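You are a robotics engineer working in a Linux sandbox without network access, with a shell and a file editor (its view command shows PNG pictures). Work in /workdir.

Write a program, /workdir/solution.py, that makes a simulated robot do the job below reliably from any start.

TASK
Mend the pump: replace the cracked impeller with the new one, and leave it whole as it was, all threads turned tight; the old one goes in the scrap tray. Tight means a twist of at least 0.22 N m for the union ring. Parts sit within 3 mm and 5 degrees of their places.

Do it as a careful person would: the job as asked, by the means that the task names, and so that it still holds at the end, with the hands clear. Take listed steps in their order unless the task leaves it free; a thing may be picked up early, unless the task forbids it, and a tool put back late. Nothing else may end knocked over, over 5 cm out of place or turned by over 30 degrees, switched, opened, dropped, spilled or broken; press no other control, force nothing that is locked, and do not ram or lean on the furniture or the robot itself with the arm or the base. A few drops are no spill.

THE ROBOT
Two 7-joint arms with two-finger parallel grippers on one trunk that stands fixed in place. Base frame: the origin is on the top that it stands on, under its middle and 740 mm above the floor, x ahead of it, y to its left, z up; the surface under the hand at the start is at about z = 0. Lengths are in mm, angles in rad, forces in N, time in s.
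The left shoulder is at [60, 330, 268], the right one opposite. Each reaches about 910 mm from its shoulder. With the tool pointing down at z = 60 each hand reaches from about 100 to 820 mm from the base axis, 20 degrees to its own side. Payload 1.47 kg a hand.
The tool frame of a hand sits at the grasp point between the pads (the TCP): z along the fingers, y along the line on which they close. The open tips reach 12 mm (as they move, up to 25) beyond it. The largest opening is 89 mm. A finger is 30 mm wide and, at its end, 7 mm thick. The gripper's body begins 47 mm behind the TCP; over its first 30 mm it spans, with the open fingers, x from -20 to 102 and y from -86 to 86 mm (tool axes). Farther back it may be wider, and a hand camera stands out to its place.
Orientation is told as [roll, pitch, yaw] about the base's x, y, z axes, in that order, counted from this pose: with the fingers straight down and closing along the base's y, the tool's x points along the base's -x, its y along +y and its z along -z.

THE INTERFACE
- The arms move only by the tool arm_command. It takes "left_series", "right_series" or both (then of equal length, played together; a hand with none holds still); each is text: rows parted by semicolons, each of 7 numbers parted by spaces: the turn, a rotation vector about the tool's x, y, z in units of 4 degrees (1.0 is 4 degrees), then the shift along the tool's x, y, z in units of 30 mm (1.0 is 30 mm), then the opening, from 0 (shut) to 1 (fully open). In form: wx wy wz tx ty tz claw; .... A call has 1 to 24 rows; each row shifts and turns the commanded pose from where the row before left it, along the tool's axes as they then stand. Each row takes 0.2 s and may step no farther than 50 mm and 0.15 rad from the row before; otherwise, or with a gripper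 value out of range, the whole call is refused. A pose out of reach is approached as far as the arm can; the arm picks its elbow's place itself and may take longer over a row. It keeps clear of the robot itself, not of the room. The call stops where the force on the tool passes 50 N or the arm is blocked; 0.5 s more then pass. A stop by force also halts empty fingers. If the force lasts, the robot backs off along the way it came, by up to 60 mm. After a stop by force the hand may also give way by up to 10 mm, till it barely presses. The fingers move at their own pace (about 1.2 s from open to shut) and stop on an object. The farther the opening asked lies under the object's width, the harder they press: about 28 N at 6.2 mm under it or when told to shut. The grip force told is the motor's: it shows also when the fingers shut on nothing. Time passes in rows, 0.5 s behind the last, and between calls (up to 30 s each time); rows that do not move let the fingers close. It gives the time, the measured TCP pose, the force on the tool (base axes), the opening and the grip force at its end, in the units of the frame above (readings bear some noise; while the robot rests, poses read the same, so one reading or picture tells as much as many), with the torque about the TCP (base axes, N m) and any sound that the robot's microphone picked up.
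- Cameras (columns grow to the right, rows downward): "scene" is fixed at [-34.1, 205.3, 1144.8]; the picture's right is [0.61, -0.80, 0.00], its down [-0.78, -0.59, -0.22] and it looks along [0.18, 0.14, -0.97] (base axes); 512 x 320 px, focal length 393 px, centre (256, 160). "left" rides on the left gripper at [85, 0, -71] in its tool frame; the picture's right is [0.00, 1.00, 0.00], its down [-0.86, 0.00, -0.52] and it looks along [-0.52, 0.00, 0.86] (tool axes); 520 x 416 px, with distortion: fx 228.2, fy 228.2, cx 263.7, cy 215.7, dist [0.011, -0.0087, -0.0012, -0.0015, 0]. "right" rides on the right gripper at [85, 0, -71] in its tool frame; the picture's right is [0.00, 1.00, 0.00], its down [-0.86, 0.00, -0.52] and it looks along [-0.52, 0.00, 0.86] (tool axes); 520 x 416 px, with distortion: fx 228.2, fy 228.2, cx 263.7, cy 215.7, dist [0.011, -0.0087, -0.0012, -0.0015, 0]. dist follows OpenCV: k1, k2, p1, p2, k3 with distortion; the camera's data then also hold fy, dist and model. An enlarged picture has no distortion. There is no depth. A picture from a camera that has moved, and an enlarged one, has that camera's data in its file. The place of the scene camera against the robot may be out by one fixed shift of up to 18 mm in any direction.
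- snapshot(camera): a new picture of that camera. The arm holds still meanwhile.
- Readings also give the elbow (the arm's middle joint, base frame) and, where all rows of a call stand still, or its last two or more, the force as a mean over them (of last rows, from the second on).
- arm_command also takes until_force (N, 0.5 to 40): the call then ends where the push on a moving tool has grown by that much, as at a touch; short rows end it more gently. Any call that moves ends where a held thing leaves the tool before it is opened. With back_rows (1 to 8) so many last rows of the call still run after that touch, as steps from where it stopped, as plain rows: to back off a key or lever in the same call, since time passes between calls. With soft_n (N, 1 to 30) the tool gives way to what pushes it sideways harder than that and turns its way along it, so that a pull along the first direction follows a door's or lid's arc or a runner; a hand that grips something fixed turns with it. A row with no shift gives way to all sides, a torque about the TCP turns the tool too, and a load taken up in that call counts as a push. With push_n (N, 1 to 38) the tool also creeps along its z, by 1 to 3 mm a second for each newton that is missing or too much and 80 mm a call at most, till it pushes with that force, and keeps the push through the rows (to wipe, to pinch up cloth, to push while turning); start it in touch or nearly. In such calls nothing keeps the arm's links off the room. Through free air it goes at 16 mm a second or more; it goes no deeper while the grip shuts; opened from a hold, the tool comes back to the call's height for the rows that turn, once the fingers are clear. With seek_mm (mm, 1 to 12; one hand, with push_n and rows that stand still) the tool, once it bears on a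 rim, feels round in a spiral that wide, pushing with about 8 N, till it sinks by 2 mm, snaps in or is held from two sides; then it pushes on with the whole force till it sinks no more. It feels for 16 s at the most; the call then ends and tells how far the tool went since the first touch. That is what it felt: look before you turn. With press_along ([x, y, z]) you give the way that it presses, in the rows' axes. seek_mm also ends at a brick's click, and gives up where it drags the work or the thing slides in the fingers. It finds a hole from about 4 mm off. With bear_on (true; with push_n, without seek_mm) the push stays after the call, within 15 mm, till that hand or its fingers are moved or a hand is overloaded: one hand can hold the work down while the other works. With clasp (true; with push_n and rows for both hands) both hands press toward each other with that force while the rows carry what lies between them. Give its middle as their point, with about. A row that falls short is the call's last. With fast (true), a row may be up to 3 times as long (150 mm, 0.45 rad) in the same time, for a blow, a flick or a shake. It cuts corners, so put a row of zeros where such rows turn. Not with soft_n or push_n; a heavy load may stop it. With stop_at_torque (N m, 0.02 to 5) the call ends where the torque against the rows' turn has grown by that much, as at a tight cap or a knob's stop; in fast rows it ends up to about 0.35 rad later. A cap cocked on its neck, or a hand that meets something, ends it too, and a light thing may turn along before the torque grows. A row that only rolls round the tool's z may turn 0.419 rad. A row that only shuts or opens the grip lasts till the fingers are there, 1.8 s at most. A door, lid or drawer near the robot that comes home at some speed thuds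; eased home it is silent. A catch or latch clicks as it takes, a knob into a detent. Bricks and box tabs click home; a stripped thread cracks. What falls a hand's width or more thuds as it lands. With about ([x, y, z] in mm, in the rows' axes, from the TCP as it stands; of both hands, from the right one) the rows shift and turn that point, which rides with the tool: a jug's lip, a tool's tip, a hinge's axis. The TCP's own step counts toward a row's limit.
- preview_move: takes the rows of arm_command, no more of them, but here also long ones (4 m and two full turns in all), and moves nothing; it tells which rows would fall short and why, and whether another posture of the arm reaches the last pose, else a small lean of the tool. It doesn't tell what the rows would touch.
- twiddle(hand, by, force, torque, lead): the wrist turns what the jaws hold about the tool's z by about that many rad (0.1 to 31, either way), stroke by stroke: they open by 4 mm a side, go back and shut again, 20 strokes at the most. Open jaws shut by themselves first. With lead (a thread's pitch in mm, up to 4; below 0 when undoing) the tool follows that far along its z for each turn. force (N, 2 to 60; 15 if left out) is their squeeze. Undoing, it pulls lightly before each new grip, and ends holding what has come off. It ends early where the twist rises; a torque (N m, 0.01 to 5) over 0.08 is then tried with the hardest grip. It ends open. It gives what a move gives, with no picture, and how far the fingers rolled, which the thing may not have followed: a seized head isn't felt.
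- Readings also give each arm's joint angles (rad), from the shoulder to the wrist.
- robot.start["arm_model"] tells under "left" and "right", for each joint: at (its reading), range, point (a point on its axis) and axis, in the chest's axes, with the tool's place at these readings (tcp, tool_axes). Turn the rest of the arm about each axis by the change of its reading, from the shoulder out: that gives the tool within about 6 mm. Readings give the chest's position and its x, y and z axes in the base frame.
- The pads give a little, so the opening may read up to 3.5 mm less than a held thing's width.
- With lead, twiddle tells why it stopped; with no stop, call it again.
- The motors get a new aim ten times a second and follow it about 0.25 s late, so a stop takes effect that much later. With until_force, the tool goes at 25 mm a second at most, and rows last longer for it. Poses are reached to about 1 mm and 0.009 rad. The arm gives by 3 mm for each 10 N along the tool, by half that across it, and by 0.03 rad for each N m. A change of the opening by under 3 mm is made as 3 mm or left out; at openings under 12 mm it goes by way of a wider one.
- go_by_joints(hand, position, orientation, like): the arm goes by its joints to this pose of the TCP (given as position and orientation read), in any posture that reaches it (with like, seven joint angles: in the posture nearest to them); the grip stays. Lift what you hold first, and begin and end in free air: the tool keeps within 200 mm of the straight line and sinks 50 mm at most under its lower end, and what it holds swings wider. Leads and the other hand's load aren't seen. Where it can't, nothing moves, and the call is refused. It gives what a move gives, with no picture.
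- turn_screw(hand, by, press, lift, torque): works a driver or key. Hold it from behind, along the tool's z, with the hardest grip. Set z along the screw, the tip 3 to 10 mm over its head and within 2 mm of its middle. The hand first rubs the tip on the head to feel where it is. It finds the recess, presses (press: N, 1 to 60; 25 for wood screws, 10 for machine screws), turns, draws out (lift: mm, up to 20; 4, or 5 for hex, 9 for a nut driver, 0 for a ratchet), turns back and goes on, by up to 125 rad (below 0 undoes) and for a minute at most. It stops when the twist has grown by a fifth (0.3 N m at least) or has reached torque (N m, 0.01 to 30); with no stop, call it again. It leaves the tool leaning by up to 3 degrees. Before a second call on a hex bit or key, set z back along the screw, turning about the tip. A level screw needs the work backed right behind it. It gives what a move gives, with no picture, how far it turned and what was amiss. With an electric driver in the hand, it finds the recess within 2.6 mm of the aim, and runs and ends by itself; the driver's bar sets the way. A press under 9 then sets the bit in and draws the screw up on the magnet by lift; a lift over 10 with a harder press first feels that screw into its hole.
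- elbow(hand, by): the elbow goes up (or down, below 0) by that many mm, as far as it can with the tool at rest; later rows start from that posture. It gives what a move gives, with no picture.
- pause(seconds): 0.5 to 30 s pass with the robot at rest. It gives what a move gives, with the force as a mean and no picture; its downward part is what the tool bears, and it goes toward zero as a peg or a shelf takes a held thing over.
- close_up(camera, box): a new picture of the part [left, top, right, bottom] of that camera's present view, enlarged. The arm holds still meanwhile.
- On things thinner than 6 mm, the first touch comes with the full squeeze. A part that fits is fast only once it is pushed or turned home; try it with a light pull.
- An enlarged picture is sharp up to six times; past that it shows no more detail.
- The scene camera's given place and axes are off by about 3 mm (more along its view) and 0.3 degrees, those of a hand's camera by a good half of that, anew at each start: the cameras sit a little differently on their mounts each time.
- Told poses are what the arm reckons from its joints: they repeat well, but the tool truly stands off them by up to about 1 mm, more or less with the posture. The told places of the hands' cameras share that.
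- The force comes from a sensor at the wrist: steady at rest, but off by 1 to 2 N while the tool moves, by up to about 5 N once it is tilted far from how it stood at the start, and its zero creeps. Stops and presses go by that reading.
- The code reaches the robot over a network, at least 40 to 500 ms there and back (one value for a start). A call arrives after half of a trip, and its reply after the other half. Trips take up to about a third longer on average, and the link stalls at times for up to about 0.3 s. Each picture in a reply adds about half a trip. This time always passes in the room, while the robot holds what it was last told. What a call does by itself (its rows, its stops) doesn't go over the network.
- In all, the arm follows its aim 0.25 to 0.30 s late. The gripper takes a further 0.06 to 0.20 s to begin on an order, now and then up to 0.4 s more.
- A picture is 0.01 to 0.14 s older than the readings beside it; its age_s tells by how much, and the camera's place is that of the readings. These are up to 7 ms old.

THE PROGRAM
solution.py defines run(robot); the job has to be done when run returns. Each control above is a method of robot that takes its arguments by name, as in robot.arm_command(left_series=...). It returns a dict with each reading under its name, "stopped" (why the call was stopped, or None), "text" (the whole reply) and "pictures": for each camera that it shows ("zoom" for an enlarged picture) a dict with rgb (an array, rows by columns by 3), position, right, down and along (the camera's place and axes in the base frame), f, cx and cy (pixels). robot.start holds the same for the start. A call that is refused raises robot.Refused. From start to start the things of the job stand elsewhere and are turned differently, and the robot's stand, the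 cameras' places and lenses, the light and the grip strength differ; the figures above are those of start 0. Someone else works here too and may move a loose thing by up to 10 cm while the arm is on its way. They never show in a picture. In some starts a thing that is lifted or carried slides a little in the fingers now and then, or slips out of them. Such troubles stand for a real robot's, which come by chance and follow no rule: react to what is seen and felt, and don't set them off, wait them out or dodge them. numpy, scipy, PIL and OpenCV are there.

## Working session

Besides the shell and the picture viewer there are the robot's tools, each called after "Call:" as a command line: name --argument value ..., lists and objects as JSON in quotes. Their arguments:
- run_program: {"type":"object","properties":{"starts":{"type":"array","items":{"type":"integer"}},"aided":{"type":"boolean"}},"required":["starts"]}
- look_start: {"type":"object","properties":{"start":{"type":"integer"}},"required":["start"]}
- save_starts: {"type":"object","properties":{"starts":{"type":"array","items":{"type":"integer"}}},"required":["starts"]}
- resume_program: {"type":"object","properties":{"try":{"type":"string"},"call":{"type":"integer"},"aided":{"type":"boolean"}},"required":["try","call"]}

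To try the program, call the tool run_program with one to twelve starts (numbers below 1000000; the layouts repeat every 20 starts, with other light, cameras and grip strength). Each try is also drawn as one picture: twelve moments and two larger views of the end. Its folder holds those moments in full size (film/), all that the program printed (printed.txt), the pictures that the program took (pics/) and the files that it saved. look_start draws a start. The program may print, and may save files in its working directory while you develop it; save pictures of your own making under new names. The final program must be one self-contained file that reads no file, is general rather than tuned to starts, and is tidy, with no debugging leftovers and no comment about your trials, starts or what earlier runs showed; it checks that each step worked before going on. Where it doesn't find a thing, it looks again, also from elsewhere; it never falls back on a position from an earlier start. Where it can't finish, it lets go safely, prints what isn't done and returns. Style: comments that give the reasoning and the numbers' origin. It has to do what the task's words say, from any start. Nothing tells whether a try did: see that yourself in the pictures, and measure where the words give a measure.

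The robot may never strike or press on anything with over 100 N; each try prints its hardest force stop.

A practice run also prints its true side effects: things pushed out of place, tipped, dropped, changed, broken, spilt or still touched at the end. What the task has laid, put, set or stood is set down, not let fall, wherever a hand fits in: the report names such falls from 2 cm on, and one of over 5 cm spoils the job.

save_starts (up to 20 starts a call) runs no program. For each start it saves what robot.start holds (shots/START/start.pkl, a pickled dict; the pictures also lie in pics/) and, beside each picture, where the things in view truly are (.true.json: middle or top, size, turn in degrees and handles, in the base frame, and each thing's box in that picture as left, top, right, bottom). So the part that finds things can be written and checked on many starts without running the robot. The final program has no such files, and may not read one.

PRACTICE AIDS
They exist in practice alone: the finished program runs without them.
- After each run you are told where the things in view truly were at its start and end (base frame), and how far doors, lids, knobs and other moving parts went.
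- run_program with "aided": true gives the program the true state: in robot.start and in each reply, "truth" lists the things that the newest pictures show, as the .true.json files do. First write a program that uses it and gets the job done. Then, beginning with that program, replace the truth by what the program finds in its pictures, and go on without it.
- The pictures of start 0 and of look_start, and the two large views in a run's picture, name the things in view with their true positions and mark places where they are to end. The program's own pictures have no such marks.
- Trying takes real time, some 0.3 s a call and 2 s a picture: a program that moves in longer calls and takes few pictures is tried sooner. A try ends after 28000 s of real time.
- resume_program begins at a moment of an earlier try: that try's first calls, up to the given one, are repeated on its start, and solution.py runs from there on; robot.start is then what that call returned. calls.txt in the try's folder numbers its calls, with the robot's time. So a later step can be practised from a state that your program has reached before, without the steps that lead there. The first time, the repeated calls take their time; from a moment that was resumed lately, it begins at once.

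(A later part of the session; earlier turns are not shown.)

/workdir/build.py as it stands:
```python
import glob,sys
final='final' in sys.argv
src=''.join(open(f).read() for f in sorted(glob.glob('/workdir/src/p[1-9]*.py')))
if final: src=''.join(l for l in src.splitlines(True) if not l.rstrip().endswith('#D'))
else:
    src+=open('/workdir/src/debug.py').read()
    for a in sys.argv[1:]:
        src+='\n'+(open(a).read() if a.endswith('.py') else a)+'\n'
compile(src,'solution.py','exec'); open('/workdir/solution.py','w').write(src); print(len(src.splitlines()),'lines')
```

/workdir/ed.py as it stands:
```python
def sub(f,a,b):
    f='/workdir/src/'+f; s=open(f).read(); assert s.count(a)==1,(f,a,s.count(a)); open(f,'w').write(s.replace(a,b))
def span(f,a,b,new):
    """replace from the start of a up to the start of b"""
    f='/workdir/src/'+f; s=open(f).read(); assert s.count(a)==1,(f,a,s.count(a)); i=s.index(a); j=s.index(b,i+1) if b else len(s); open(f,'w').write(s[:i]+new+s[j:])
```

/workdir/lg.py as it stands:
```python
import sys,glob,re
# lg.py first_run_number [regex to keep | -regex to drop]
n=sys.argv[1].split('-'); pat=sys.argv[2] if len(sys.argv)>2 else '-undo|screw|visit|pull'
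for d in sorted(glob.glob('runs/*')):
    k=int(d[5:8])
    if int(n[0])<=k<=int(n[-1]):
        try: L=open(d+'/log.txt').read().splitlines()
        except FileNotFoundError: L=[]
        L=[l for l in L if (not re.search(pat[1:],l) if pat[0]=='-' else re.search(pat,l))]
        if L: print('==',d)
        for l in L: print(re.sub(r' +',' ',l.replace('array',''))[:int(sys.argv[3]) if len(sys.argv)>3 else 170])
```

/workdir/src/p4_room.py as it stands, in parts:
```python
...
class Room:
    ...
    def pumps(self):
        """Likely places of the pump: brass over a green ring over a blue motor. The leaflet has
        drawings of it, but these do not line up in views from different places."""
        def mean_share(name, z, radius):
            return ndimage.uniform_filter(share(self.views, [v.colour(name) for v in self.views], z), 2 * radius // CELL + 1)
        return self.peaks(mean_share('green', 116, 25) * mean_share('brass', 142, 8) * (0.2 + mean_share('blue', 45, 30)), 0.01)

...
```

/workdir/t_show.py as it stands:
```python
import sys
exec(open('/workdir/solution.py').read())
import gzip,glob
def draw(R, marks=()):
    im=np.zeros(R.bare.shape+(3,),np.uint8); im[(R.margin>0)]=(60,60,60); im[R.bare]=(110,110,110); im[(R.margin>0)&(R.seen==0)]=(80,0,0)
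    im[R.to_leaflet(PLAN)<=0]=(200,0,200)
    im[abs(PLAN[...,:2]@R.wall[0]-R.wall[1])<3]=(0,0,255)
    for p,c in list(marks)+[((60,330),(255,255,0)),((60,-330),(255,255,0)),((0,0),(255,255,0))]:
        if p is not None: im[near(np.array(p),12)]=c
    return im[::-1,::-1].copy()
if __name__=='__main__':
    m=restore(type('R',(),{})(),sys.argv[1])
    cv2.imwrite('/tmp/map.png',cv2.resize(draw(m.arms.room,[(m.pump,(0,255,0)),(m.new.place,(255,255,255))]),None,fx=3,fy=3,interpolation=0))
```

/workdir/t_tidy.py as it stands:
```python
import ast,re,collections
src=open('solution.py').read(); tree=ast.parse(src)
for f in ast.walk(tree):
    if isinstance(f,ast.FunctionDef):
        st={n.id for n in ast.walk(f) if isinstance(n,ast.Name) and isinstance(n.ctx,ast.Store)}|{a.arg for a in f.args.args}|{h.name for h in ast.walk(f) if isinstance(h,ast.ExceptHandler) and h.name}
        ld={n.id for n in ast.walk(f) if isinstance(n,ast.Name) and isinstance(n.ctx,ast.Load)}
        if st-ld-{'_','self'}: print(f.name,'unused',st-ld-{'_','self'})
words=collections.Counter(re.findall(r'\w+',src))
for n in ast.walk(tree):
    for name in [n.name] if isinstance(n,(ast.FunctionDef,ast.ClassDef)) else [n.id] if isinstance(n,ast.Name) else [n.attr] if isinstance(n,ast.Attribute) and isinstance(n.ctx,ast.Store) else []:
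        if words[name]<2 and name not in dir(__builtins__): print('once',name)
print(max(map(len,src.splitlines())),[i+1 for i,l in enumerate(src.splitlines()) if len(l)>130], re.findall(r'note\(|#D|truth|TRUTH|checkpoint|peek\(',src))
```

```bash
cd /workdir && cp -r src src_bak8 && python - <<'E'
from ed import *
sub('p4_room.py',"mean_share('green', 116, 25) * mean_share('brass', 142, 8) * (0.2 + mean_share('blue', 45, 30)), 0.01)","mean_share('green', 112, 25) * mean_share('brass', 138, 8) * (0.2 + mean_share('blue', 40, 25)), 0.025)")
E
python build.py && cat src/debug.py
```

```text
1750 lines


# ---- practice only
import os, pickle
np.set_printoptions(precision=2, suppress=True, linewidth=220)
LOG, TRUTH, CLOCK, COUNT = [], {}, [0, 0], [0]
NAMES = {'cover': 'pump cover'}
def note(*a):
    LOG.append(f'{CLOCK[1]:3d} {CLOCK[0]:5.0f} ' + ' '.join(f'{x:.2f}' if isinstance(x, (float, np.floating)) else str(x) for x in a))
    open('log.txt', 'a').write(LOG[-1] + '\n')
def watch(arms, control, arguments, reply):
    CLOCK[0] = reply.get('time', CLOCK[0]); CLOCK[1] += 1
    for t in reply.get('truth', []):
        TRUTH[t['name']] = t
    if 'left_position' in reply:
        h = arguments.get('hand') or ('left' if 'left_series' in arguments else 'right')
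        rows = np.array([[float(v) for v in r.split()] for r in arguments.get(h + '_series', '0 0 0 0 0 0 0').split(';')])
        opts = {k: v for k, v in arguments.items() if not k.endswith('series') and k not in ('hand', 'position', 'orientation', 'like')}
        f = lambda v, n=1: ' '.join(f'{x:.{n}f}' for x in v)
        open('trace.txt', 'a').write(f"{CLOCK[1]:3d} {CLOCK[0]:5.1f} {control[:3]} {h[0]} n{len(rows)} [{f(rows[:, :3].sum(0) * 4)} | {f(rows[:, 3:6].sum(0) * 30)}] {opts or ''} p {f(arms.place(h))} o {f(np.degrees(arms.read(h, 'orientation')))} F {f(arms.read(h, 'wrist_force'))} T {f(arms.read(h, 'wrist_torque'), 2)} w {arms.read(h, 'grip_width'):.1f} g {arms.read(h, 'gripper_force'):.0f} q {f(arms.joints(h), 2)} {'STOP' if reply['stopped'] else ''}\n")
    extra = [x for x in reply.get('text', '').split('\n') if x and not x.startswith(('left_', 'right_', 'head pan', 'chest', 'time', 'left joints', 'right joints', 'truth'))]
    extra = [x for x in extra if 'changed by as much' not in x and 'grew by the amount asked' not in x]
    if extra and control not in ('snapshot', 'close_up'):
        note('   >', control, [x[:170] for x in extra])
def off(part, xy):
    t = TRUTH.get(NAMES.get(part.name, part.name))
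    return t and (np.array(xy) - t['centre'][:2], t['tilt'])
def true_in_hand(arms, hand):
    part = arms.held[hand]; t = part and TRUTH.get(NAMES.get(part.name, part.name))
    return t and (arms.axes(hand).T @ (t['centre'] - arms.place(hand)) - [0, 0, part.grip - part.height / 2], t['tilt'])
def keep(view, tag, part=None, foot=None, axis=UP):
    COUNT[0] += 1; name = f'k{COUNT[0]:02d}{tag}'
    im = view.rgb[:, :, ::-1].clip(0, 255).astype(np.uint8).copy()
    pickle.dump(dict(rgb=im[:, :, ::-1], position=view.eye, right=view.axes[0], down=view.axes[1], along=view.axes[2], f=view.f,
                     cx=view.centre[0], cy=view.centre[1], shown=np.packbits(view.shown), part=part and part.name, foot=foot, axis=axis,
                     truth=part and TRUTH.get(NAMES.get(part.name, part.name))), open(name + '.pkl', 'wb'))
    if part is not None:
        cv2.drawContours(im, cv2.findContours(np.uint8(part.silhouette(view, foot, axis) > .5), cv2.RETR_LIST, cv2.CHAIN_APPROX_NONE)[0], -1, (255, 0, 255), 1)
    cv2.imwrite(name + '.jpg', im[::-1, ::-1])
    return name
def finish(mender):
    print('calls', CLOCK[1], 'time', CLOCK[0])
def checkpoint(m, name):
    a = m.arms
    state = dict(room={k: v for k, v in vars(a.room).items() if k not in ('views', 'dbg')}, parts=[vars(p) for p in m.parts],
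                 mender={k: v for k, v in vars(m).items() if k not in ('arms', 'parts', 'ring', 'cover', 'old', 'new')},
                 arms=dict(claw=a.claw, bias=a.bias, aim=a.aim, tint=a.tint, state=dict(a.state, pictures={})), held={h: p and p.name for h, p in a.held.items()},
                 start=a.robot.start, call=CLOCK[1])
    import gzip
    pickle.dump(state, gzip.open(f'cp_{name}_{CLOCK[1]}.gz', 'wb', 1))
class Proxy:
    def __init__(self, robot, start): self._robot, self.start = robot, start
    def __getattr__(self, name): return getattr(self._robot, name)
def restore(robot, path):
    import gzip, glob
    s = pickle.load(gzip.open(glob.glob(path)[0]))
    m = Mender(Proxy(robot, s['start'])); a = m.arms
    a.room = Room.__new__(Room); vars(a.room).update(s['room']); vars(m).update(s['mender']); vars(a).update(s['arms'])
    for p, v in zip(m.parts, s['parts']):
        vars(p).update({k: v[k] for k in ('place', 'posture', 'top', 'standing') if k in v})
    a.held = {h: next((p for p in m.parts if p.name == n), None) for h, n in s['held'].items()}
    CLOCK[1] = s['call']
    return m
def dump(name, thing):
    import gzip
    views, rest = thing[0], thing[1:]
    small = [dict(rgb=v.rgb.clip(0, 255).astype(np.uint8), position=v.eye, right=v.axes[0], down=v.axes[1], along=v.axes[2], f=v.f, cx=v.centre[0], cy=v.centre[1], shown=v.shown) for v in views]
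    pickle.dump((small, *rest), gzip.open(f'{name}_{CLOCK[1]}.gz', 'wb', 1))
def peek(m, part):
    a = m.arms
    if 'truth' in a.robot.start:
        a.rise(m.hand, 180); a.look(m.hand); t = TRUTH.get(NAMES.get(part.name, part.name)); note('true', part.name, t and (t['centre'], t['tilt'], t['foot_top_z']))
```

```bash
cd /workdir && cat src/p6_arms.py
```

```text
# ------------------------------------------------------------------ moving and looking

OPENING = 89                # the jaws' largest opening
CARRY = 205                 # TCP height for travel: whatever is held then clears the pump by 20 mm
LOW = 62                    # a foot this high clears all loose things, and does not bounce far if it slips
ARM_GAP = 35                # the robot may refuse to bring the balls of its two arms closer than this
LEEWAY = 8                  # by so much a gap may be under the safe one where nothing better is to be had
YAWS = np.arange(24) * np.pi / 12


def ball_gap(points, radii, balls):
    """The least gap between each set of balls (..., n, 3) and fixed ones (x, y, z, radius)."""
    gaps = (cdist(points.reshape(-1, 3), balls[:, :3]) - balls[:, 3]).min(1)
    return (gaps.reshape(points.shape[:-1]) - radii).min(-1)


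def soft(gap, weight):
    """A gap whose shortfall counts only with this weight."""
    return np.maximum(gap, weight * gap)


def between(a, b, count):
    return a[..., None, :] + (b - a)[..., None, :] * np.linspace(0, 1, count)[:, None]


class Arms:
    """Both arms: their readings, cameras and straight moves, and the planning of longer ones."""

    def __init__(self, robot):
        self.robot, self.state = robot, robot.start
        self.chain = {hand: Chain(hand, robot.start) for hand in HANDS}
        self.claw = {hand: min(1.0, self.read(hand, 'grip_width') / OPENING) for hand in HANDS}
        self.held = dict.fromkeys(HANDS)
        # Rows count from the commanded pose, which no reading tells: a hand that a grip has pulled
        # aside stays there until it moves again. So it is kept track of here.
        self.aim = {hand: self.pose(hand) for hand in HANDS}
        self.tint = dict.fromkeys(HANDS + ('scene',), (1, 1, 1))
        self.bias = dict.fromkeys(HANDS, np.zeros(3))   # by which a hand's camera misplaces things, in the tool's axes
        self.random = np.random.default_rng(0)
        self.room = None
        self.things = lambda: []        # upright cylinders on the bench: (place, radius, height, how solid)

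    def call(self, control, **arguments):
        reply = getattr(self.robot, control)(**arguments)
        if 'left_position' in reply:
            self.state = reply
        watch(self, control, arguments, reply)  #D
        for hand, part in self.held.items():
            if part and self.read(hand, 'grip_width') < part.width - 6:
                self.held[hand], self.aim[hand] = None, self.pose(hand)
                part.place, part.standing = self.place(hand)[:2], False
                raise Lost(part)
        return reply

    def read(self, hand, what):
        return np.array(self.state[f'{hand}_{what}'], float)

    def place(self, hand):
        return self.read(hand, 'position')

    def axes(self, hand):
        return Rotation.from_euler('xyz', self.read(hand, 'orientation')).as_matrix() @ TOOL_DOWN

    def pose(self, hand):
        return self.place(hand), self.axes(hand)

    def joints(self, hand):
        return self.read(hand, 'joint angles')

    def balls(self, hand):
        return np.column_stack([self.chain[hand].balls(self.joints(hand), self.read(hand, 'grip_width')), RADIUS])

    # ---- pictures

    def robot_balls(self, camera):
        """The parts of the robot that a camera may have in view, a little enlarged."""
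        balls = [self.balls(hand)[LINK < (6 if hand == camera else 8)] + [0, 0, 0, 8] for hand in HANDS]
        return np.concatenate(balls + [TRUNK + [0, 0, 0, 4 if camera in HANDS else 12]])

    def view(self, camera, picture, balls):
        view = View(picture, self.tint[camera])
        view.hide(balls)
        if camera in HANDS:
            view.hide_hand(self.held[camera])
        return view

    def shot(self, camera):
        return camera, self.call('snapshot', camera=camera)['pictures'][camera], self.robot_balls(camera)

    def look(self, camera):
        return self.view(*self.shot(camera))

    def quarter_turns(self, hand):
        """Yields with the hand as it stands and at each quarter turn from there that is free. Only the
        last joint turns, so the arm stays where it is."""
        yield
        first = self.joints(hand)[6]
        for angle in sorted(wrap(first + np.pi / 2 * np.arange(1, 4)).clip(-2.9, 2.9), key=lambda a: abs(a - first)):
            path = [self.joints(hand), np.append(self.joints(hand)[:6], angle)]
            if not self.room or self.spare(hand, path[:1], between(*path, 30), self.balls(other(hand))).min() > -4:
                self.travel(hand, path)
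                yield

    def panorama(self, hand):
        return [self.shot(hand) for _ in self.quarter_turns(hand)]

    def zoom(self, hand, point, half):
        """An enlarged picture of what lies within half mm of a point."""
        lens = self.robot.start['pictures'][hand]
        height, width = np.shape(lens['rgb'])[:2]
        x, y, z = self.axes(hand).T @ (point - self.place(hand)) - CAMERA
        depth = CAMERA_ALONG @ (x, z)
        middle = np.array([lens['cx'], lens['cy']]) + lens['f'] * np.array([y, CAMERA_DOWN @ (x, z)]) / depth
        size = np.array([1.25, 1]) * np.clip(half * lens['f'] / depth, 36, height / 2 - 1)
        middle = middle.clip(size, [width, height] - size)
        box = [int(v) for v in (*(middle - size), *(middle + size))]
        view = View(self.call('close_up', camera=hand, box=box)['pictures']['zoom'], self.tint[hand])
        view.eye -= self.axes(hand) @ self.bias[hand]
        view.hide(self.robot_balls(hand))
        return view

    # ---- straight moves

    def row(self, hand, turn, by):
        return ' '.join(f'{v:.5f}' for v in (*np.degrees(turn) / 4, *by / 30, self.claw[hand]))

    def barred(self, hand, place, axes):
        """Whether the robot's own guard keeps the hand, opened as it is now, from a pose in any posture."""
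        here, now = self.aim[hand]
        row = self.row(hand, Rotation.from_matrix(now.T @ axes).as_rotvec(), now.T @ (place - here))
        return 'no clear posture' in self.call('preview_move', **{f'{hand}_series': row})['text']

    def shift(self, hand, by=(0, 0, 0), turn=(0, 0, 0), step=25, spin=0.14, rows=1, **stops):
        """Shift the tool (base axes) and turn it (its own axes) in even rows of at most step mm
        and spin rad. Gives the reason if the move was stopped."""
        by, turn, (place, axes) = np.array(by, float), np.array(turn, float), self.aim[hand]
        count = max(rows, math.ceil(np.linalg.norm(by) / step), math.ceil(np.linalg.norm(turn) / spin))
        text = [self.row(hand, turn / count, Rotation.from_rotvec(-turn * i / count).apply(axes.T @ by) / count)
                for i in range(count)]
        self.aim[hand] = place + by, axes @ Rotation.from_rotvec(turn).as_matrix()
        for first in range(0, count, 24):
            stopped = self.call('arm_command', **{f'{hand}_series': '; '.join(text[first:first + 24])}, **stops)['stopped']
            if stopped:
                break
        # A stretched arm gives way by up to 1 mm for each newton; a greater miss means that it could go no farther.
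        miss = np.linalg.norm(self.place(hand) - place - by) - np.linalg.norm(self.read(hand, 'wrist_force'))
        if stopped or miss > 6 or 'push_n' in stops:
            self.aim[hand] = self.pose(hand)
            return stopped or 'it fell short'

    def move(self, hand, place, axes=None, **how):
        """Go straight to a pose, upright unless axes are given."""
        here, now = self.aim[hand]
        axes = down(yaw_of(now)) if axes is None else axes
        return self.shift(hand, place - here, Rotation.from_matrix(now.T @ axes).as_rotvec(), **how)

    def settle(self, hand, place, axes=None):
        """Go to a pose in free air and take out what the first move has missed."""
        axes = down(yaw_of(self.aim[hand][1])) if axes is None else axes
        for _ in range(3):
            stopped = self.move(hand, place, axes)
            self.aim[hand] = self.pose(hand)
            if stopped or np.linalg.norm(self.place(hand) - place) < 0.35:
                return

    def sink(self, hand, height, **how):
        return self.shift(hand, (height - self.aim[hand][0][2]) * UP, **how)

    def rise(self, hand, height=CARRY, **how):
        if self.place(hand)[2] < height - 3:
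            return self.sink(hand, height, **how)

    def jaws(self, hand, opening):
        """Set the opening and give the width that the jaws come to."""
        self.claw[hand] = float(np.clip(opening / OPENING, 0, 1))
        self.shift(hand)
        return float(self.read(hand, 'grip_width'))

    # ---- planning

    def gaps(self, hand, q, opening, touching=None, avoid=None):
        """How much more than a safe gap (mm) the postures q keep from each of: the bench, the room, the trunk,
        the other arm's column (or the balls in avoid), the arm itself, postures to be shunned, and the things.
        A thing at the place touching is what the hand works on, and does not count."""
        chain, part = self.chain[hand], self.held[hand]
        balls = chain.balls(q, opening)
        points, radii = balls[..., ~COLUMN, :], RADIUS[~COLUMN]
        gaps = [(points[..., 2] - radii + 30 * FINGERS[~COLUMN]).min(-1) - 10]
        if part and touching is None:
            place, axes = chain.tool(q)
            load = place + axes[..., 2] * (part.grip - part.radius)
            points, radii = np.concatenate([points, load[..., None, :]], -2), np.append(radii, part.radius + 10)
        arm = self.balls(other(hand))[COLUMN] if avoid is None else avoid
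        own = np.linalg.norm(balls[..., LINK >= 6, None, :] - balls[..., None, LINK <= 2, :], axis=-1)
        gaps += [(self.room.distance(points) - radii).min(-1) - 12,
                 ball_gap(points, radii, TRUNK) - 10, ball_gap(points, radii, arm) - ARM_GAP - LEEWAY,
                 (own - RADIUS[LINK >= 6, None] - RADIUS[LINK <= 2]).min((-1, -2)) - 8,
                 200 * (np.minimum(q - chain.range[:, 0], chain.range[:, 1] - q).min(-1) - 0.06),
                 100 * (q[..., 3] - 0.55),           # the elbow is straight at 0.4 rad
                 soft(chain.elbow_lift(balls), 0.12)]
        for xy, radius, height, solid in self.things():
            if touching is None or apart(xy, touching) > 20:
                out = np.hypot(points[..., 0] - xy[0], points[..., 1] - xy[1]) - radius
                gap = (np.hypot(out.clip(0), (points[..., 2] - height).clip(0)) - radii).min(-1) - 3
                gaps.append(soft(gap, solid))
        return np.stack(gaps, -1)

    def slack(self, *arguments, **options):
        return self.gaps(*arguments, **options).min(-1)

    def spare(self, hand, ends, q, avoid=None):
        """The slack of postures on a way, where no gap needs to be wider than at the ends of that way."""
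        opening = self.read(hand, 'grip_width')
        need = np.minimum(4, self.gaps(hand, np.array(ends), opening, avoid=avoid).min(0) - 2)
        return (self.gaps(hand, q, opening, avoid=avoid) - need).min(-1)

    def options(self, hand, xy, low, opening, roll=0, onward=None, like=None, touching=None, tools=down(YAWS)):
        """Ways to work at a place with one of these tool axes, best first: (slack, postures from the travel height
        straight down to low, then through a turn by roll or a shift by onward). Postures near like are preferred."""
        chain, touching = self.chain[hand], xy if touching is None else touching
        q = np.concatenate([chain.postures(at(xy, low), axes, 30 if len(tools) > 1 else 120) for axes in tools])
        if len(q) == 0:
            return []
        usual, weight = (self.joints(hand), 0.25) if like is None else (like, 3)

        def cost(slack, q):
            change = np.linalg.norm((q - usual) * [1, 1, 1, 1, 1, 1, 0.6], axis=-1)
            return 3 * np.exp(-np.maximum(slack, -60) / 15) + weight * change
        q = q[np.argsort(cost(self.slack(hand, q, opening, touching), q))[:400 if roll else 120]]
        lift = max(0, CARRY - low) * UP
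        sweeps = [chain.follow(q, lift, steps=4)[:, ::-1], q[:, None]]
        if roll:
            sweeps.append(chain.follow(q, turn=roll * UP))
            sweeps.append(chain.follow(sweeps[-1][:, -1], lift, steps=2))
        if onward is not None:
            sweeps.append(chain.follow(q, onward, steps=2))
        sweeps = np.concatenate(sweeps, 1)
        slack = self.slack(hand, sweeps, opening, touching).min(1)
        return [(slack[i], sweeps[i]) for i in np.argsort(cost(slack, q))[:40] if slack[i] > -LEEWAY]

    def path(self, hand, start, goal, avoid=None):
        """Postures to pass through, on straight lines in joint space, or None."""
        ends, count = [start, goal], 8 + int(12 * abs(goal - start).max())
        if self.spare(hand, ends, between(start, goal, count), avoid).min() > 0:
            return ends
        for spread in (0.15, 0.3, 0.5, 0.8, 1.1):
            vias = start + (goal - start) * self.random.uniform(0.2, 0.8, (150, 1)) + self.random.normal(0, spread, (150, 7))
            vias = vias[self.spare(hand, ends, vias, avoid) > 8][:40]
            if len(vias):
                legs = np.concatenate([between(start, vias, count), between(vias, goal, count)], 1)
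                length = np.linalg.norm(vias - start, axis=1) + np.linalg.norm(vias - goal, axis=1)
                clear = self.spare(hand, ends, legs, avoid).min(1) > 0
                if clear.any():
                    return [start, vias[clear][length[clear].argmin()], goal]

    def pieces(self, hand, path):
        """The path in pieces so short that the robot has no other way to take between their ends."""
        way = [path[0]]
        for a, b in zip(path, path[1:]):
            size = (abs(b - a) * [1, 1, 1, 1, 1, 1, 0.45]).max() / 0.8
            if self.held[hand]:
                length = np.linalg.norm(np.diff(self.chain[hand].tool(between(a, b, 9))[0], axis=0), axis=1).sum()
                size = max(1.5 * size, length / 110)
            way += list(between(a, b, 2 + int(size))[1:])
        return way

    def lowered(self, hand, path):
        """The way from the present posture along a path, with the held part no higher than it has to be."""
        chain, part, way = self.chain[hand], self.held[hand], [self.joints(hand)]
        path = self.pieces(hand, path)
        for i, q in enumerate(path):
            lower = chain.follow(q, min(0, LOW + part.grip - chain.tool(q)[0][2]) * UP, steps=3)[::-1]
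            legs = [between(way[-1], lower, 8)] + [between(lower, then, 8) for then in path[i + 1:i + 2]]
            clear = self.slack(hand, np.concatenate(legs, 1), part.width).min(1) > 3
            way.append(lower[clear.argmax()] if clear.any() else q)
        return way

    def astray(self, hand, q):
        return np.linalg.norm(self.chain[hand].balls(self.joints(hand), 0) - self.chain[hand].balls(q, 0), axis=1).max()

    def carry(self, hand, q):
        """Take the tool to where it is in posture q, at 100 mm a second, if the arm can follow on its own.
        A part that slips at the pace of go_by_joints is flung off the bench."""
        (place, axes), (here, now) = self.chain[hand].tool(q), self.aim[hand]
        way = self.chain[hand].follow(self.joints(hand), place - here, Rotation.from_matrix(axes @ now.T).as_rotvec())
        if self.spare(hand, [self.joints(hand), q], way, self.balls(other(hand))).min() > -3:
            return self.move(hand, place, axes, step=20)

    def travel(self, hand, path):
        way = self.pieces(hand, path)[1:]
        for q in way:
            if self.held[hand]:
                if self.carry(hand, q):
                    return False
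                if self.astray(hand, q) < (8 if q is way[-1] else 25):
                    continue
            place, axes = self.chain[hand].tool(q)
            try:
                reply = self.call('go_by_joints', hand=hand, position=place.tolist(), like=q.tolist(),
                                  orientation=Rotation.from_matrix(axes @ TOOL_DOWN).as_euler('xyz').tolist())
            except self.robot.Refused:
                note('refused', q)  #D
                return False
            self.aim[hand] = self.pose(hand)
            if reply['stopped'] or self.astray(hand, q) > 40:
                note('travel ended', reply['stopped'], self.joints(hand) - q)  #D
                return False
        return True

    def make_way(self, hand, swept):
        """See that this idle arm is clear of the balls that the other is going to sweep."""
        chain, now = self.chain[hand], self.joints(hand)

        def gap(q):
            return ball_gap(chain.balls(q, OPENING)[..., ~COLUMN, :], RADIUS[~COLUMN], swept)
        if gap(now) > ARM_GAP + LEEWAY:
            return True
        # Postures near and far with the hand high and roughly downward, half of them with the shoulder turned
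        # about. An upright upper arm is left out: there the first and third joints share a turn as they like.
        q = now + self.random.normal(0, [1, 0.6, 0.7, 0.6, 0.3, 0.6, 0], (6000, 7)) * self.random.uniform(0.2, 1.2, (6000, 1))
        q[::2, :3] = wrap(q[::2, :3] * [1, -1, 1] + [np.pi, 0, np.pi])
        place, axes = chain.tool(q)
        q = q[(place[:, 2] > 300) & (axes[:, 2, 2] < -0.7) & (abs(q[:, 1]) > 0.15) & (q[:, 5] > 0.4)][:2000]
        avoid = self.balls(other(hand))
        slack, gaps = self.slack(hand, q, OPENING, avoid=avoid), gap(q)
        cost = 3 * np.exp(-slack.clip(-60) / 20) + 6 * np.exp(-gaps / 80) + 0.4 * np.linalg.norm(q - now, axis=1)
        q = q[[i for i in np.argsort(cost) if slack[i] > -LEEWAY and gaps[i] > ARM_GAP - 5][:60]]
        if len(q):
            direct = self.spare(hand, [now], between(now, q, 16), avoid).min(1) > 0
            for goal in [*q[:2], *q[direct][:3], *q[2:4]]:
                path = self.path(hand, self.joints(hand), goal, avoid)
                note('make way', hand, goal, self.slack(hand, goal, OPENING, avoid=avoid), gap(goal), path and len(path))  #D
                if path and self.travel(hand, path):
                    return True
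        return gap(self.joints(hand)) > ARM_GAP - 15

    def ease(self, hand):
        """Take a hand that could go no farther a small step aside, to where its arm has the most room."""
        steps, now, avoid = 20 * np.pad(circle(12), ((0, 0), (0, 1))), self.joints(hand), self.balls(other(hand))
        q = np.array([now] + [self.chain[hand].follow(now, step, steps=1)[-1] for step in steps])
        best = self.slack(hand, q, self.read(hand, 'grip_width'), avoid=avoid).argmax()
        note('ease', hand, best)  #D
        if best:
            self.shift(hand, steps[best - 1], step=10, until_force=6)

    def visit(self, hand, xy, low, opening, **how):
        """Bring a hand over xy, ready to go straight down to low. Gives the posture that it will have down there."""
        for each in HANDS:
            if not self.held[each]:
                self.rise(each)
        options = self.options(hand, xy, low, opening, **how)
        for _, sweep in options[:3] + options[3::6]:
            start = self.chain[hand].follow(self.joints(hand), max(0, CARRY - self.place(hand)[2]) * UP)[-1]
            path = self.path(hand, start, sweep[0])
            note('visit', hand, xy, 'slack', _, sweep[4], path and len(path))  #D
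            if path:
                path = self.lowered(hand, path) if self.held[hand] else path
                postures = np.concatenate([between(a, b, 2 + 28 // len(path)) for a, b in zip(path, path[1:])] + [sweep])
                balls = self.chain[hand].balls(postures, OPENING)
                swept = np.column_stack([balls.reshape(-1, 3), np.tile(RADIUS + 20 * FINGERS, len(postures))])
                if self.make_way(other(hand), swept):
                    if self.travel(hand, path):
                        return sweep[4]
                    self.ease(hand)
        raise Trouble(f'the {hand} hand finds no way to ({xy[0]:.0f}, {xy[1]:.0f})')

    def reach(self, *arguments, **how):
        """Visit a place for which there are others to turn to: tells whether the hand has got there."""
        with contextlib.suppress(Trouble):
            self.visit(*arguments, **how)
            return True
        return False
```

Call:
run_program --starts '[121,253,215,212,208,217]' --aided true

```text
start 121: the program ran to its end; ended at 566 s after 308 calls; force stops 0; side effects: none; picture: runs/057_start121/film.png
truly, at the start (base frame, mm): new impeller middle [105.0, 12.0, 24.0], turned 66.0 degrees; pump cover middle [113.0, -99.0, 133.0], turned 135.0 degrees; union ring middle [113.0, -99.0, 111.0], turned 135.0 degrees; scrap top [640.0, -222.0, 4.0], turned 134.0 degrees
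truly, at the end (base frame, mm): new impeller middle [113.0, -99.0, 102.0], turned 142.0 degrees; pump cover middle [113.0, -98.0, 133.0], turned 135.0 degrees; union ring middle [113.0, -99.0, 111.0], turned 139.0 degrees; cracked impeller middle [642.0, -221.0, 28.0], turned 69.0 degrees; scrap top [640.0, -222.0, 4.0], turned 134.0 degrees; leaflet middle [-236.0, -93.0, 133.0], turned 120.0 degrees
The pump is mended and the cracked impeller is in the scrap tray.
calls 308 time 565.6

start 253: the program ran to its end; ended at 529 s after 331 calls; force stops 0; side effects: none; picture: runs/057_start253/film.png
truly, at the start (base frame, mm): new impeller middle [90.0, 119.0, 24.0], turned -81.0 degrees; pump cover middle [113.0, -99.0, 133.0], turned 135.0 degrees; union ring middle [113.0, -99.0, 111.0], turned 135.0 degrees; scrap top [640.0, -222.0, 4.0], turned 134.0 degrees; scrap tray middle [640.0, -222.0, 12.0], turned 134.0 degrees
truly, at the end (base frame, mm): new impeller middle [113.0, -99.0, 102.0], turned -34.0 degrees; pump cover middle [114.0, -99.0, 133.0], turned 135.0 degrees; union ring middle [113.0, -99.0, 111.0], turned 132.0 degrees; cracked impeller middle [642.0, -221.0, 28.0], turned 43.0 degrees; scrap top [640.0, -222.0, 4.0], turned 134.0 degrees; leaflet middle [-183.0, -96.0, 133.0], turned 139.0 degrees
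The pump is mended and the cracked impeller is in the scrap tray.
calls 331 time 528.4

start 215: the program ran to its end; ended at 1084 s after 544 calls; force stops 0; side effects: none; picture: runs/057_start215/film.png
truly, at the start (base frame, mm): new impeller middle [186.0, -143.0, 24.0], turned -148.0 degrees; pump cover middle [113.0, -170.0, 133.0], turned 135.0 degrees; union ring middle [113.0, -170.0, 111.0], turned 135.0 degrees; scrap top [640.0, -293.0, 4.0], turned 134.0 degrees
truly, at the end (base frame, mm): new impeller middle [114.0, -170.0, 102.0], turned -59.0 degrees; pump cover middle [114.0, -169.0, 133.0], turned 139.0 degrees; union ring middle [113.0, -170.0, 111.0], turned 135.0 degrees; cracked impeller middle [640.0, -292.0, 28.0], turned -32.0 degrees; scrap top [640.0, -293.0, 4.0], turned 134.0 degrees; leaflet middle [-233.0, -216.0, 133.0], turned 124.0 degrees
The cracked impeller has slipped out of the fingers.
The cracked impeller has slipped out of the fingers.
The cover has slipped out of the fingers.
The pump is mended and the cracked impeller is in the scrap tray.
calls 544 time 1083.4

start 212: the program ran to its end; ended at 516 s after 349 calls; force stops 0; side effects: none; picture: runs/057_start212/film.png
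truly, at the start (base frame, mm): new impeller middle [313.0, 430.0, 24.0], turned -3.0 degrees; pump cover middle [160.0, 200.0, 133.0], turned 90.0 degrees; union ring middle [160.0, 200.0, 111.0], turned 90.0 degrees; scrap top [445.0, -260.0, 4.0], turned 89.0 degrees; scrap tray middle [445.0, -260.0, 12.0], turned 89.0 degrees
truly, at the end (base frame, mm): new impeller middle [160.0, 200.0, 102.0], turned -47.0 degrees; pump cover middle [160.0, 200.0, 133.0], turned 90.0 degrees; union ring middle [160.0, 200.0, 111.0], turned 91.0 degrees; cracked impeller middle [450.0, -252.0, 28.0], turned 59.0 degrees; scrap top [445.0, -260.0, 4.0], turned 89.0 degrees; leaflet middle [-144.0, 425.0, 133.0], turned 94.0 degrees
The pump is mended and the cracked impeller is in the scrap tray.
calls 349 time 516.0

start 208: the program ran to its end; ended at 609 s after 384 calls; force stops 0; side effects: none; picture: runs/057_start208/film.png
truly, at the start (base frame, mm): new impeller middle [138.0, 224.0, 24.0], turned -130.0 degrees; pump cover middle [10.0, 150.0, 133.0], turned 90.0 degrees; union ring middle [10.0, 150.0, 111.0], turned 90.0 degrees; scrap top [295.0, -310.0, 4.0], turned 89.0 degrees
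truly, at the end (base frame, mm): pump cover middle [10.0, 150.0, 133.0], turned 90.0 degrees; union ring middle [10.0, 150.0, 111.0], turned 91.0 degrees; cracked impeller middle [289.0, -310.0, 28.0], turned 3.0 degrees; scrap top [295.0, -310.0, 4.0], turned 89.0 degrees; leaflet middle [-223.0, 332.0, 133.0], turned 108.0 degrees
The pump is mended and the cracked impeller is in the scrap tray.
calls 383 time 608.7

start 217: the program ran to its end; ended at 508 s after 330 calls; force stops 0; side effects: none; picture: runs/057_start217/film.png
truly, at the start (base frame, mm): new impeller middle [336.0, -45.0, 24.0], turned 46.0 degrees; pump cover middle [340.0, 50.0, 133.0], turned -90.0 degrees; union ring middle [340.0, 50.0, 111.0], turned -90.0 degrees; scrap top [55.0, 510.0, 4.0], turned -91.0 degrees; leaflet middle [576.0, -76.0, 133.0], turned -88.0 degrees
truly, at the end (base frame, mm): pump cover middle [340.0, 50.0, 133.0], turned -90.0 degrees; union ring middle [340.0, 50.0, 111.0], turned -86.0 degrees; cracked impeller middle [63.0, 536.0, 28.0], turned -2.0 degrees; scrap top [55.0, 510.0, 4.0], turned -91.0 degrees; leaflet middle [576.0, -76.0, 133.0], turned -88.0 degrees
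The pump is mended and the cracked impeller is in the scrap tray.
calls 330 time 508.4
```

```bash
cd /workdir && grep -n "LEAF" t_sv.py | head -3; python lg.py 57 'leaflet|survey|>|LOST|refused|ended|failed|bad' 200
```

```text
6:LEAF={0:(601,59,-108),1:(-238,-94,120),2:(-146,346,101),3:(630,-79,-86),4:(60,633,88),5:(558,-187,-90),6:(-261,-65,123),7:(535,-128,-105),8:(-223,332,108),9:(473,-163,-96),10:(627,-114,-93),11:(533,-106,-88),12:(-144,425,94),13:(-183,-96,139),14:(502,-109,-90),15:(-234,-216,124),16:(630,-176,-88),17:(576,-76,-88),18:(574,-46,-84),19:(572,-10,-100)}
28:    P=surface(*LEAF[S%20]); out=R.distance(P)
32:    return S,im,f'{S} out {out.max():.0f} err {err} true {got[-1][1]:.2f} false {false[0]:.2f} {np.int32(false[1])} {dt:.0f}s L {np.int32(R.dbg[0][:2]-LEAF[S%20][:2])} {np.degrees(wrap(R.dbg[0][2]-np.radians(LEAF[S%20][2]+90))):.0f} w {R.dbg[1]:.0f} {-R.dbg[2](np.array([*LEAF[S%20][:2],np.radians(LEAF[S%20][2]+90)])):.0f}'
== runs/057_start121
 15 21 leaflet [-239.54 -101.32 -2.61] -262.00 0
 15 21 survey [115. -95.] [ 637.5 -222.5 2.36] [105. 15.]
== runs/057_start208
 15 17 leaflet [-242.6 335.12 3.4 ] -151.00 0
 32 46 leaflet [-224.38 330.86 3.46] -1150.00 -960.00
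 32 46 survey [ 5. 150.] [ 290. -310. 1.57] [140. 225.]
177 277 leaflet [-233.23 331.84 3.53] -192.00 -185.00
179 282 refused [-1.84 1.51 2.92 2.96 -0.22 1.69 -0.31]
192 317 > preview_move ['every row is in reach']
== runs/057_start212
 15 16 leaflet [-145.96 427.76 3.22] -256.00 0
 15 16 survey [170. 210.] [ 445. -257.5 1.57] [315. 430.]
== runs/057_start215
 15 23 leaflet [-238.02 -228.14 -2.52] -252.00 0
 15 23 survey [ 120. -170.] [ 640. -292.5 2.36] [ 190. -145.]
155 307 > arm_command ['stopped in row 4 (right hand): the held thing left the tool; the commanded pose is now the measured one']
155 307 LOST cracked impeller [ 549. -190.2]
169 333 leaflet [-235.24 -238.94 -2.55] -164.00 -149.00
180 367 > preview_move ['every row is in reach']
182 370 > preview_move ['every row is in reach']
215 436 > arm_command ['stopped in row 4 (right hand): the held thing left the tool; the commanded pose is now the measured one']
215 436 LOST cracked impeller [ 544.1 -217.6]
227 456 leaflet [-229.76 -239.84 -2.52] -152.00 -138.00
238 491 > preview_move ['right hand would fall short: row 1 (row 1: joint 7 at its end (1 is at the shoulder); short by 79.0 mm and 1.1 rad; another posture of the arm reaches the last pose)']
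242 500 > preview_move ['every row is in reach']
271 557 bad grasp cracked impeller 0.8
272 559 pick failed [ 340.1 -159.5 59.4]
284 579 leaflet [-230.43 -236.21 -2.55] -199.00 -188.00
382 761 > arm_command ['the right tool went since the first touch: [1.0, -2.0, 0.8]', 'stopped in row 1 (right hand): it sank and bears again, or is held from two sides; the commanded pose is now the 
405 802 > arm_command ['stopped in row 6 (right hand): the held thing left the tool; the commanded pose is now the measured one']
405 802 LOST cover [269.7 -64. ]
419 828 leaflet [-231.78 -241.66 -2.51] -296.00 -284.00
== runs/057_start217
 15 17 leaflet [585.8 -71.33 0.01] -1630.00 0
 15 17 survey [340. 55.] [ 52.5 512.5 1.57] [335. -45.]
== runs/057_start253
 15 18 leaflet [-190.83 -96.5 -2.34] -99.00 0
 21 28 leaflet [-185.07 -95.8 -2.31] -561.00 -549.00
 21 28 survey [125. -90.] [ 638.75 -221.25 2.36] [ 90. 125.]
236 369 > arm_command ['the right tool went since the first touch: [0.7, -0.1, -0.1]', 'stopped in row 1 (right hand): it sank and bears again, or is held from two sides; the commanded pose is now the
```

```bash
cd /workdir && python build.py final && python t_tidy.py && cp solution.py final_v3.py && rm -rf src_bak8 && cp -r src src_bak8 && grep -n "#D\|note(\|dbg\|TRUTH\|open(" solution.py
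```

```text
1640 lines
once run
129 [] []
```

Call:
run_program --starts '[130,131,132,133,134,135,136,137,138,139]'

```text
start 130: the program ran to its end; ended at 508 s after 316 calls; force stops 0; side effects: none; picture: runs/058_start130/film.png
truly, at the start (base frame, mm): new impeller middle [442.0, 156.0, 24.0], turned 7.0 degrees; pump cover middle [340.0, 100.0, 133.0], turned -90.0 degrees; union ring middle [340.0, 100.0, 111.0], turned -90.0 degrees; scrap top [55.0, 560.0, 4.0], turned -91.0 degrees
truly, at the end (base frame, mm): union ring middle [340.0, 100.0, 111.0], turned -90.0 degrees; cracked impeller middle [56.0, 565.0, 28.0], turned -14.0 degrees; scrap top [55.0, 560.0, 4.0], turned -91.0 degrees; leaflet middle [627.0, -114.0, 133.0], turned -93.0 degrees
The pump is mended and the cracked impeller is in the scrap tray.

start 131: the program ran to its end; ended at 612 s after 352 calls; force stops 0; side effects: none; picture: runs/058_start131/film.png
truly, at the start (base frame, mm): new impeller middle [290.0, -103.0, 24.0], turned -141.0 degrees; pump cover middle [290.0, 150.0, 133.0], turned -90.0 degrees; union ring middle [290.0, 150.0, 111.0], turned -90.0 degrees; scrap top [5.0, 610.0, 4.0], turned -91.0 degrees; leaflet middle [533.0, -106.0, 133.0], turned -88.0 degrees
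truly, at the end (base frame, mm): pump cover middle [290.0, 150.0, 133.0], turned -104.0 degrees; union ring middle [290.0, 150.0, 111.0], turned -91.0 degrees; cracked impeller middle [8.0, 609.0, 28.0], turned 17.0 degrees; scrap top [5.0, 610.0, 4.0], turned -91.0 degrees; leaflet middle [533.0, -106.0, 133.0], turned -88.0 degrees
The pump is mended and the cracked impeller is in the scrap tray.

start 132: the program ran to its end; ended at 920 s after 545 calls; force stops 0; side effects: none; picture: runs/058_start132/film.png
truly, at the start (base frame, mm): new impeller middle [313.0, 430.0, 24.0], turned -3.0 degrees; pump cover middle [160.0, 200.0, 133.0], turned 90.0 degrees; union ring middle [160.0, 200.0, 111.0], turned 90.0 degrees; scrap top [445.0, -260.0, 4.0], turned 89.0 degrees
truly, at the end (base frame, mm): new impeller middle [160.0, 200.0, 102.0], turned 69.0 degrees; pump cover middle [159.0, 199.0, 133.0], turned 90.0 degrees; union ring middle [160.0, 200.0, 111.0], turned 90.0 degrees; cracked impeller middle [448.0, -255.0, 28.0], turned 51.0 degrees; scrap top [445.0, -260.0, 4.0], turned 89.0 degrees; leaflet middle [-144.0, 425.0, 133.0], turned 94.0 degrees
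The new impeller has slipped out of the fingers.
The new impeller has slipped out of the fingers.
The new impeller has slipped out of the fingers.
The pump is mended and the cracked impeller is in the scrap tray.

start 133: the program ran to its end; ended at 525 s after 325 calls; force stops 0; side effects: none; picture: runs/058_start133/film.png
truly, at the start (base frame, mm): new impeller middle [90.0, 119.0, 24.0], turned -81.0 degrees; pump cover middle [113.0, -99.0, 133.0], turned 135.0 degrees; union ring middle [113.0, -99.0, 111.0], turned 135.0 degrees; scrap top [640.0, -222.0, 4.0], turned 134.0 degrees; scrap tray middle [640.0, -222.0, 12.0], turned 134.0 degrees
truly, at the end (base frame, mm): new impeller middle [113.0, -99.0, 102.0], turned -35.0 degrees; pump cover middle [114.0, -100.0, 133.0], turned 136.0 degrees; union ring middle [113.0, -99.0, 111.0], turned 134.0 degrees; cracked impeller middle [644.0, -223.0, 28.0], turned 43.0 degrees; scrap top [640.0, -222.0, 4.0], turned 134.0 degrees; leaflet middle [-183.0, -96.0, 133.0], turned 139.0 degrees
The pump is mended and the cracked impeller is in the scrap tray.

start 134: the program ran to its end; ended at 595 s after 346 calls; force stops 0; side effects: none; picture: runs/058_start134/film.png
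truly, at the start (base frame, mm): new impeller middle [222.0, 108.0, 24.0], turned -2.0 degrees; pump cover middle [290.0, 50.0, 133.0], turned -90.0 degrees; union ring middle [290.0, 50.0, 111.0], turned -90.0 degrees; leaflet middle [502.0, -109.0, 133.0], turned -90.0 degrees
truly, at the end (base frame, mm): new impeller middle [290.0, 50.0, 102.0], turned 27.0 degrees; pump cover middle [290.0, 50.0, 133.0], turned -103.0 degrees; union ring middle [290.0, 50.0, 111.0], turned -89.0 degrees; cracked impeller middle [-3.0, 539.0, 28.0], turned -1.0 degrees; scrap top [5.0, 510.0, 4.0], turned -91.0 degrees; leaflet middle [502.0, -109.0, 133.0], turned -90.0 degrees
The pump is mended and the cracked impeller is in the scrap tray.

start 135: the program ran to its end; ended at 617 s after 363 calls; force stops 0; side effects: none; picture: runs/058_start135/film.png
truly, at the start (base frame, mm): new impeller middle [186.0, -143.0, 24.0], turned -148.0 degrees; pump cover middle [113.0, -170.0, 133.0], turned 135.0 degrees; union ring middle [113.0, -170.0, 111.0], turned 135.0 degrees; scrap top [640.0, -293.0, 4.0], turned 134.0 degrees
truly, at the end (base frame, mm): new impeller middle [113.0, -170.0, 102.0], turned -43.0 degrees; pump cover middle [113.0, -170.0, 133.0], turned 127.0 degrees; union ring middle [113.0, -170.0, 111.0], turned 131.0 degrees; cracked impeller middle [640.0, -292.0, 28.0], turned 82.0 degrees; scrap top [640.0, -293.0, 4.0], turned 134.0 degrees; leaflet middle [-233.0, -216.0, 133.0], turned 124.0 degrees
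The cover has slipped out of the fingers.
The pump is mended and the cracked impeller is in the scrap tray.

start 136: the program ran to its end; ended at 508 s after 326 calls; force stops 0; side effects: none; picture: runs/058_start136/film.png
truly, at the start (base frame, mm): new impeller middle [228.0, -160.0, 24.0], turned 52.0 degrees; pump cover middle [340.0, 100.0, 133.0], turned -90.0 degrees; union ring middle [340.0, 100.0, 111.0], turned -90.0 degrees; scrap top [55.0, 560.0, 4.0], turned -91.0 degrees
truly, at the end (base frame, mm): pump cover middle [340.0, 99.0, 133.0], turned -90.0 degrees; union ring middle [340.0, 100.0, 111.0], turned -88.0 degrees; cracked impeller middle [52.0, 567.0, 28.0], turned -4.0 degrees; scrap top [55.0, 560.0, 4.0], turned -91.0 degrees; leaflet middle [630.0, -176.0, 133.0], turned -88.0 degrees
The pump is mended and the cracked impeller is in the scrap tray.

start 137: the program ran to its end; ended at 471 s after 312 calls; force stops 0; side effects: none; picture: runs/058_start137/film.png
truly, at the start (base frame, mm): new impeller middle [336.0, -45.0, 24.0], turned 46.0 degrees; pump cover middle [340.0, 50.0, 133.0], turned -90.0 degrees; union ring middle [340.0, 50.0, 111.0], turned -90.0 degrees; scrap top [55.0, 510.0, 4.0], turned -91.0 degrees; leaflet middle [576.0, -76.0, 133.0], turned -88.0 degrees
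truly, at the end (base frame, mm): pump cover middle [340.0, 50.0, 133.0], turned -90.0 degrees; union ring middle [340.0, 50.0, 111.0], turned -98.0 degrees; cracked impeller middle [50.0, 542.0, 28.0], turned 12.0 degrees; scrap top [55.0, 510.0, 4.0], turned -91.0 degrees; leaflet middle [576.0, -76.0, 133.0], turned -88.0 degrees
The pump is mended and the cracked impeller is in the scrap tray.

start 138: the program ran to its end; ended at 666 s after 415 calls; force stops 0; side effects: none; picture: runs/058_start138/film.png
truly, at the start (base frame, mm): new impeller middle [404.0, -38.0, 24.0], turned -24.0 degrees; pump cover middle [340.0, 50.0, 133.0], turned -90.0 degrees; union ring middle [340.0, 50.0, 111.0], turned -90.0 degrees; scrap top [55.0, 510.0, 4.0], turned -91.0 degrees; leaflet middle [574.0, -46.0, 133.0], turned -84.0 degrees
truly, at the end (base frame, mm): pump cover middle [340.0, 51.0, 133.0], turned -77.0 degrees; union ring middle [340.0, 50.0, 111.0], turned -92.0 degrees; cracked impeller middle [44.0, 540.0, 28.0], turned 166.0 degrees; scrap top [55.0, 510.0, 4.0], turned -91.0 degrees; leaflet middle [574.0, -46.0, 133.0], turned -84.0 degrees
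The cracked impeller has slipped out of the fingers.
The pump is mended and the cracked impeller is in the scrap tray.

start 139: the program ran to its end; ended at 509 s after 323 calls; force stops 0; side effects: none; picture: runs/058_start139/film.png
truly, at the start (base frame, mm): new impeller middle [270.0, 135.0, 24.0], turned -173.0 degrees; pump cover middle [340.0, 100.0, 133.0], turned -90.0 degrees; union ring middle [340.0, 100.0, 111.0], turned -90.0 degrees; scrap top [55.0, 560.0, 4.0], turned -91.0 degrees; leaflet middle [572.0, -10.0, 133.0], turned -100.0 degrees
truly, at the end (base frame, mm): pump cover middle [340.0, 100.0, 133.0], turned -91.0 degrees; union ring middle [340.0, 100.0, 111.0], turned -97.0 degrees; cracked impeller middle [58.0, 564.0, 28.0], turned -50.0 degrees; scrap top [55.0, 560.0, 4.0], turned -91.0 degrees; leaflet middle [572.0, -10.0, 133.0], turned -100.0 degrees
The pump is mended and the cracked impeller is in the scrap tray.
```

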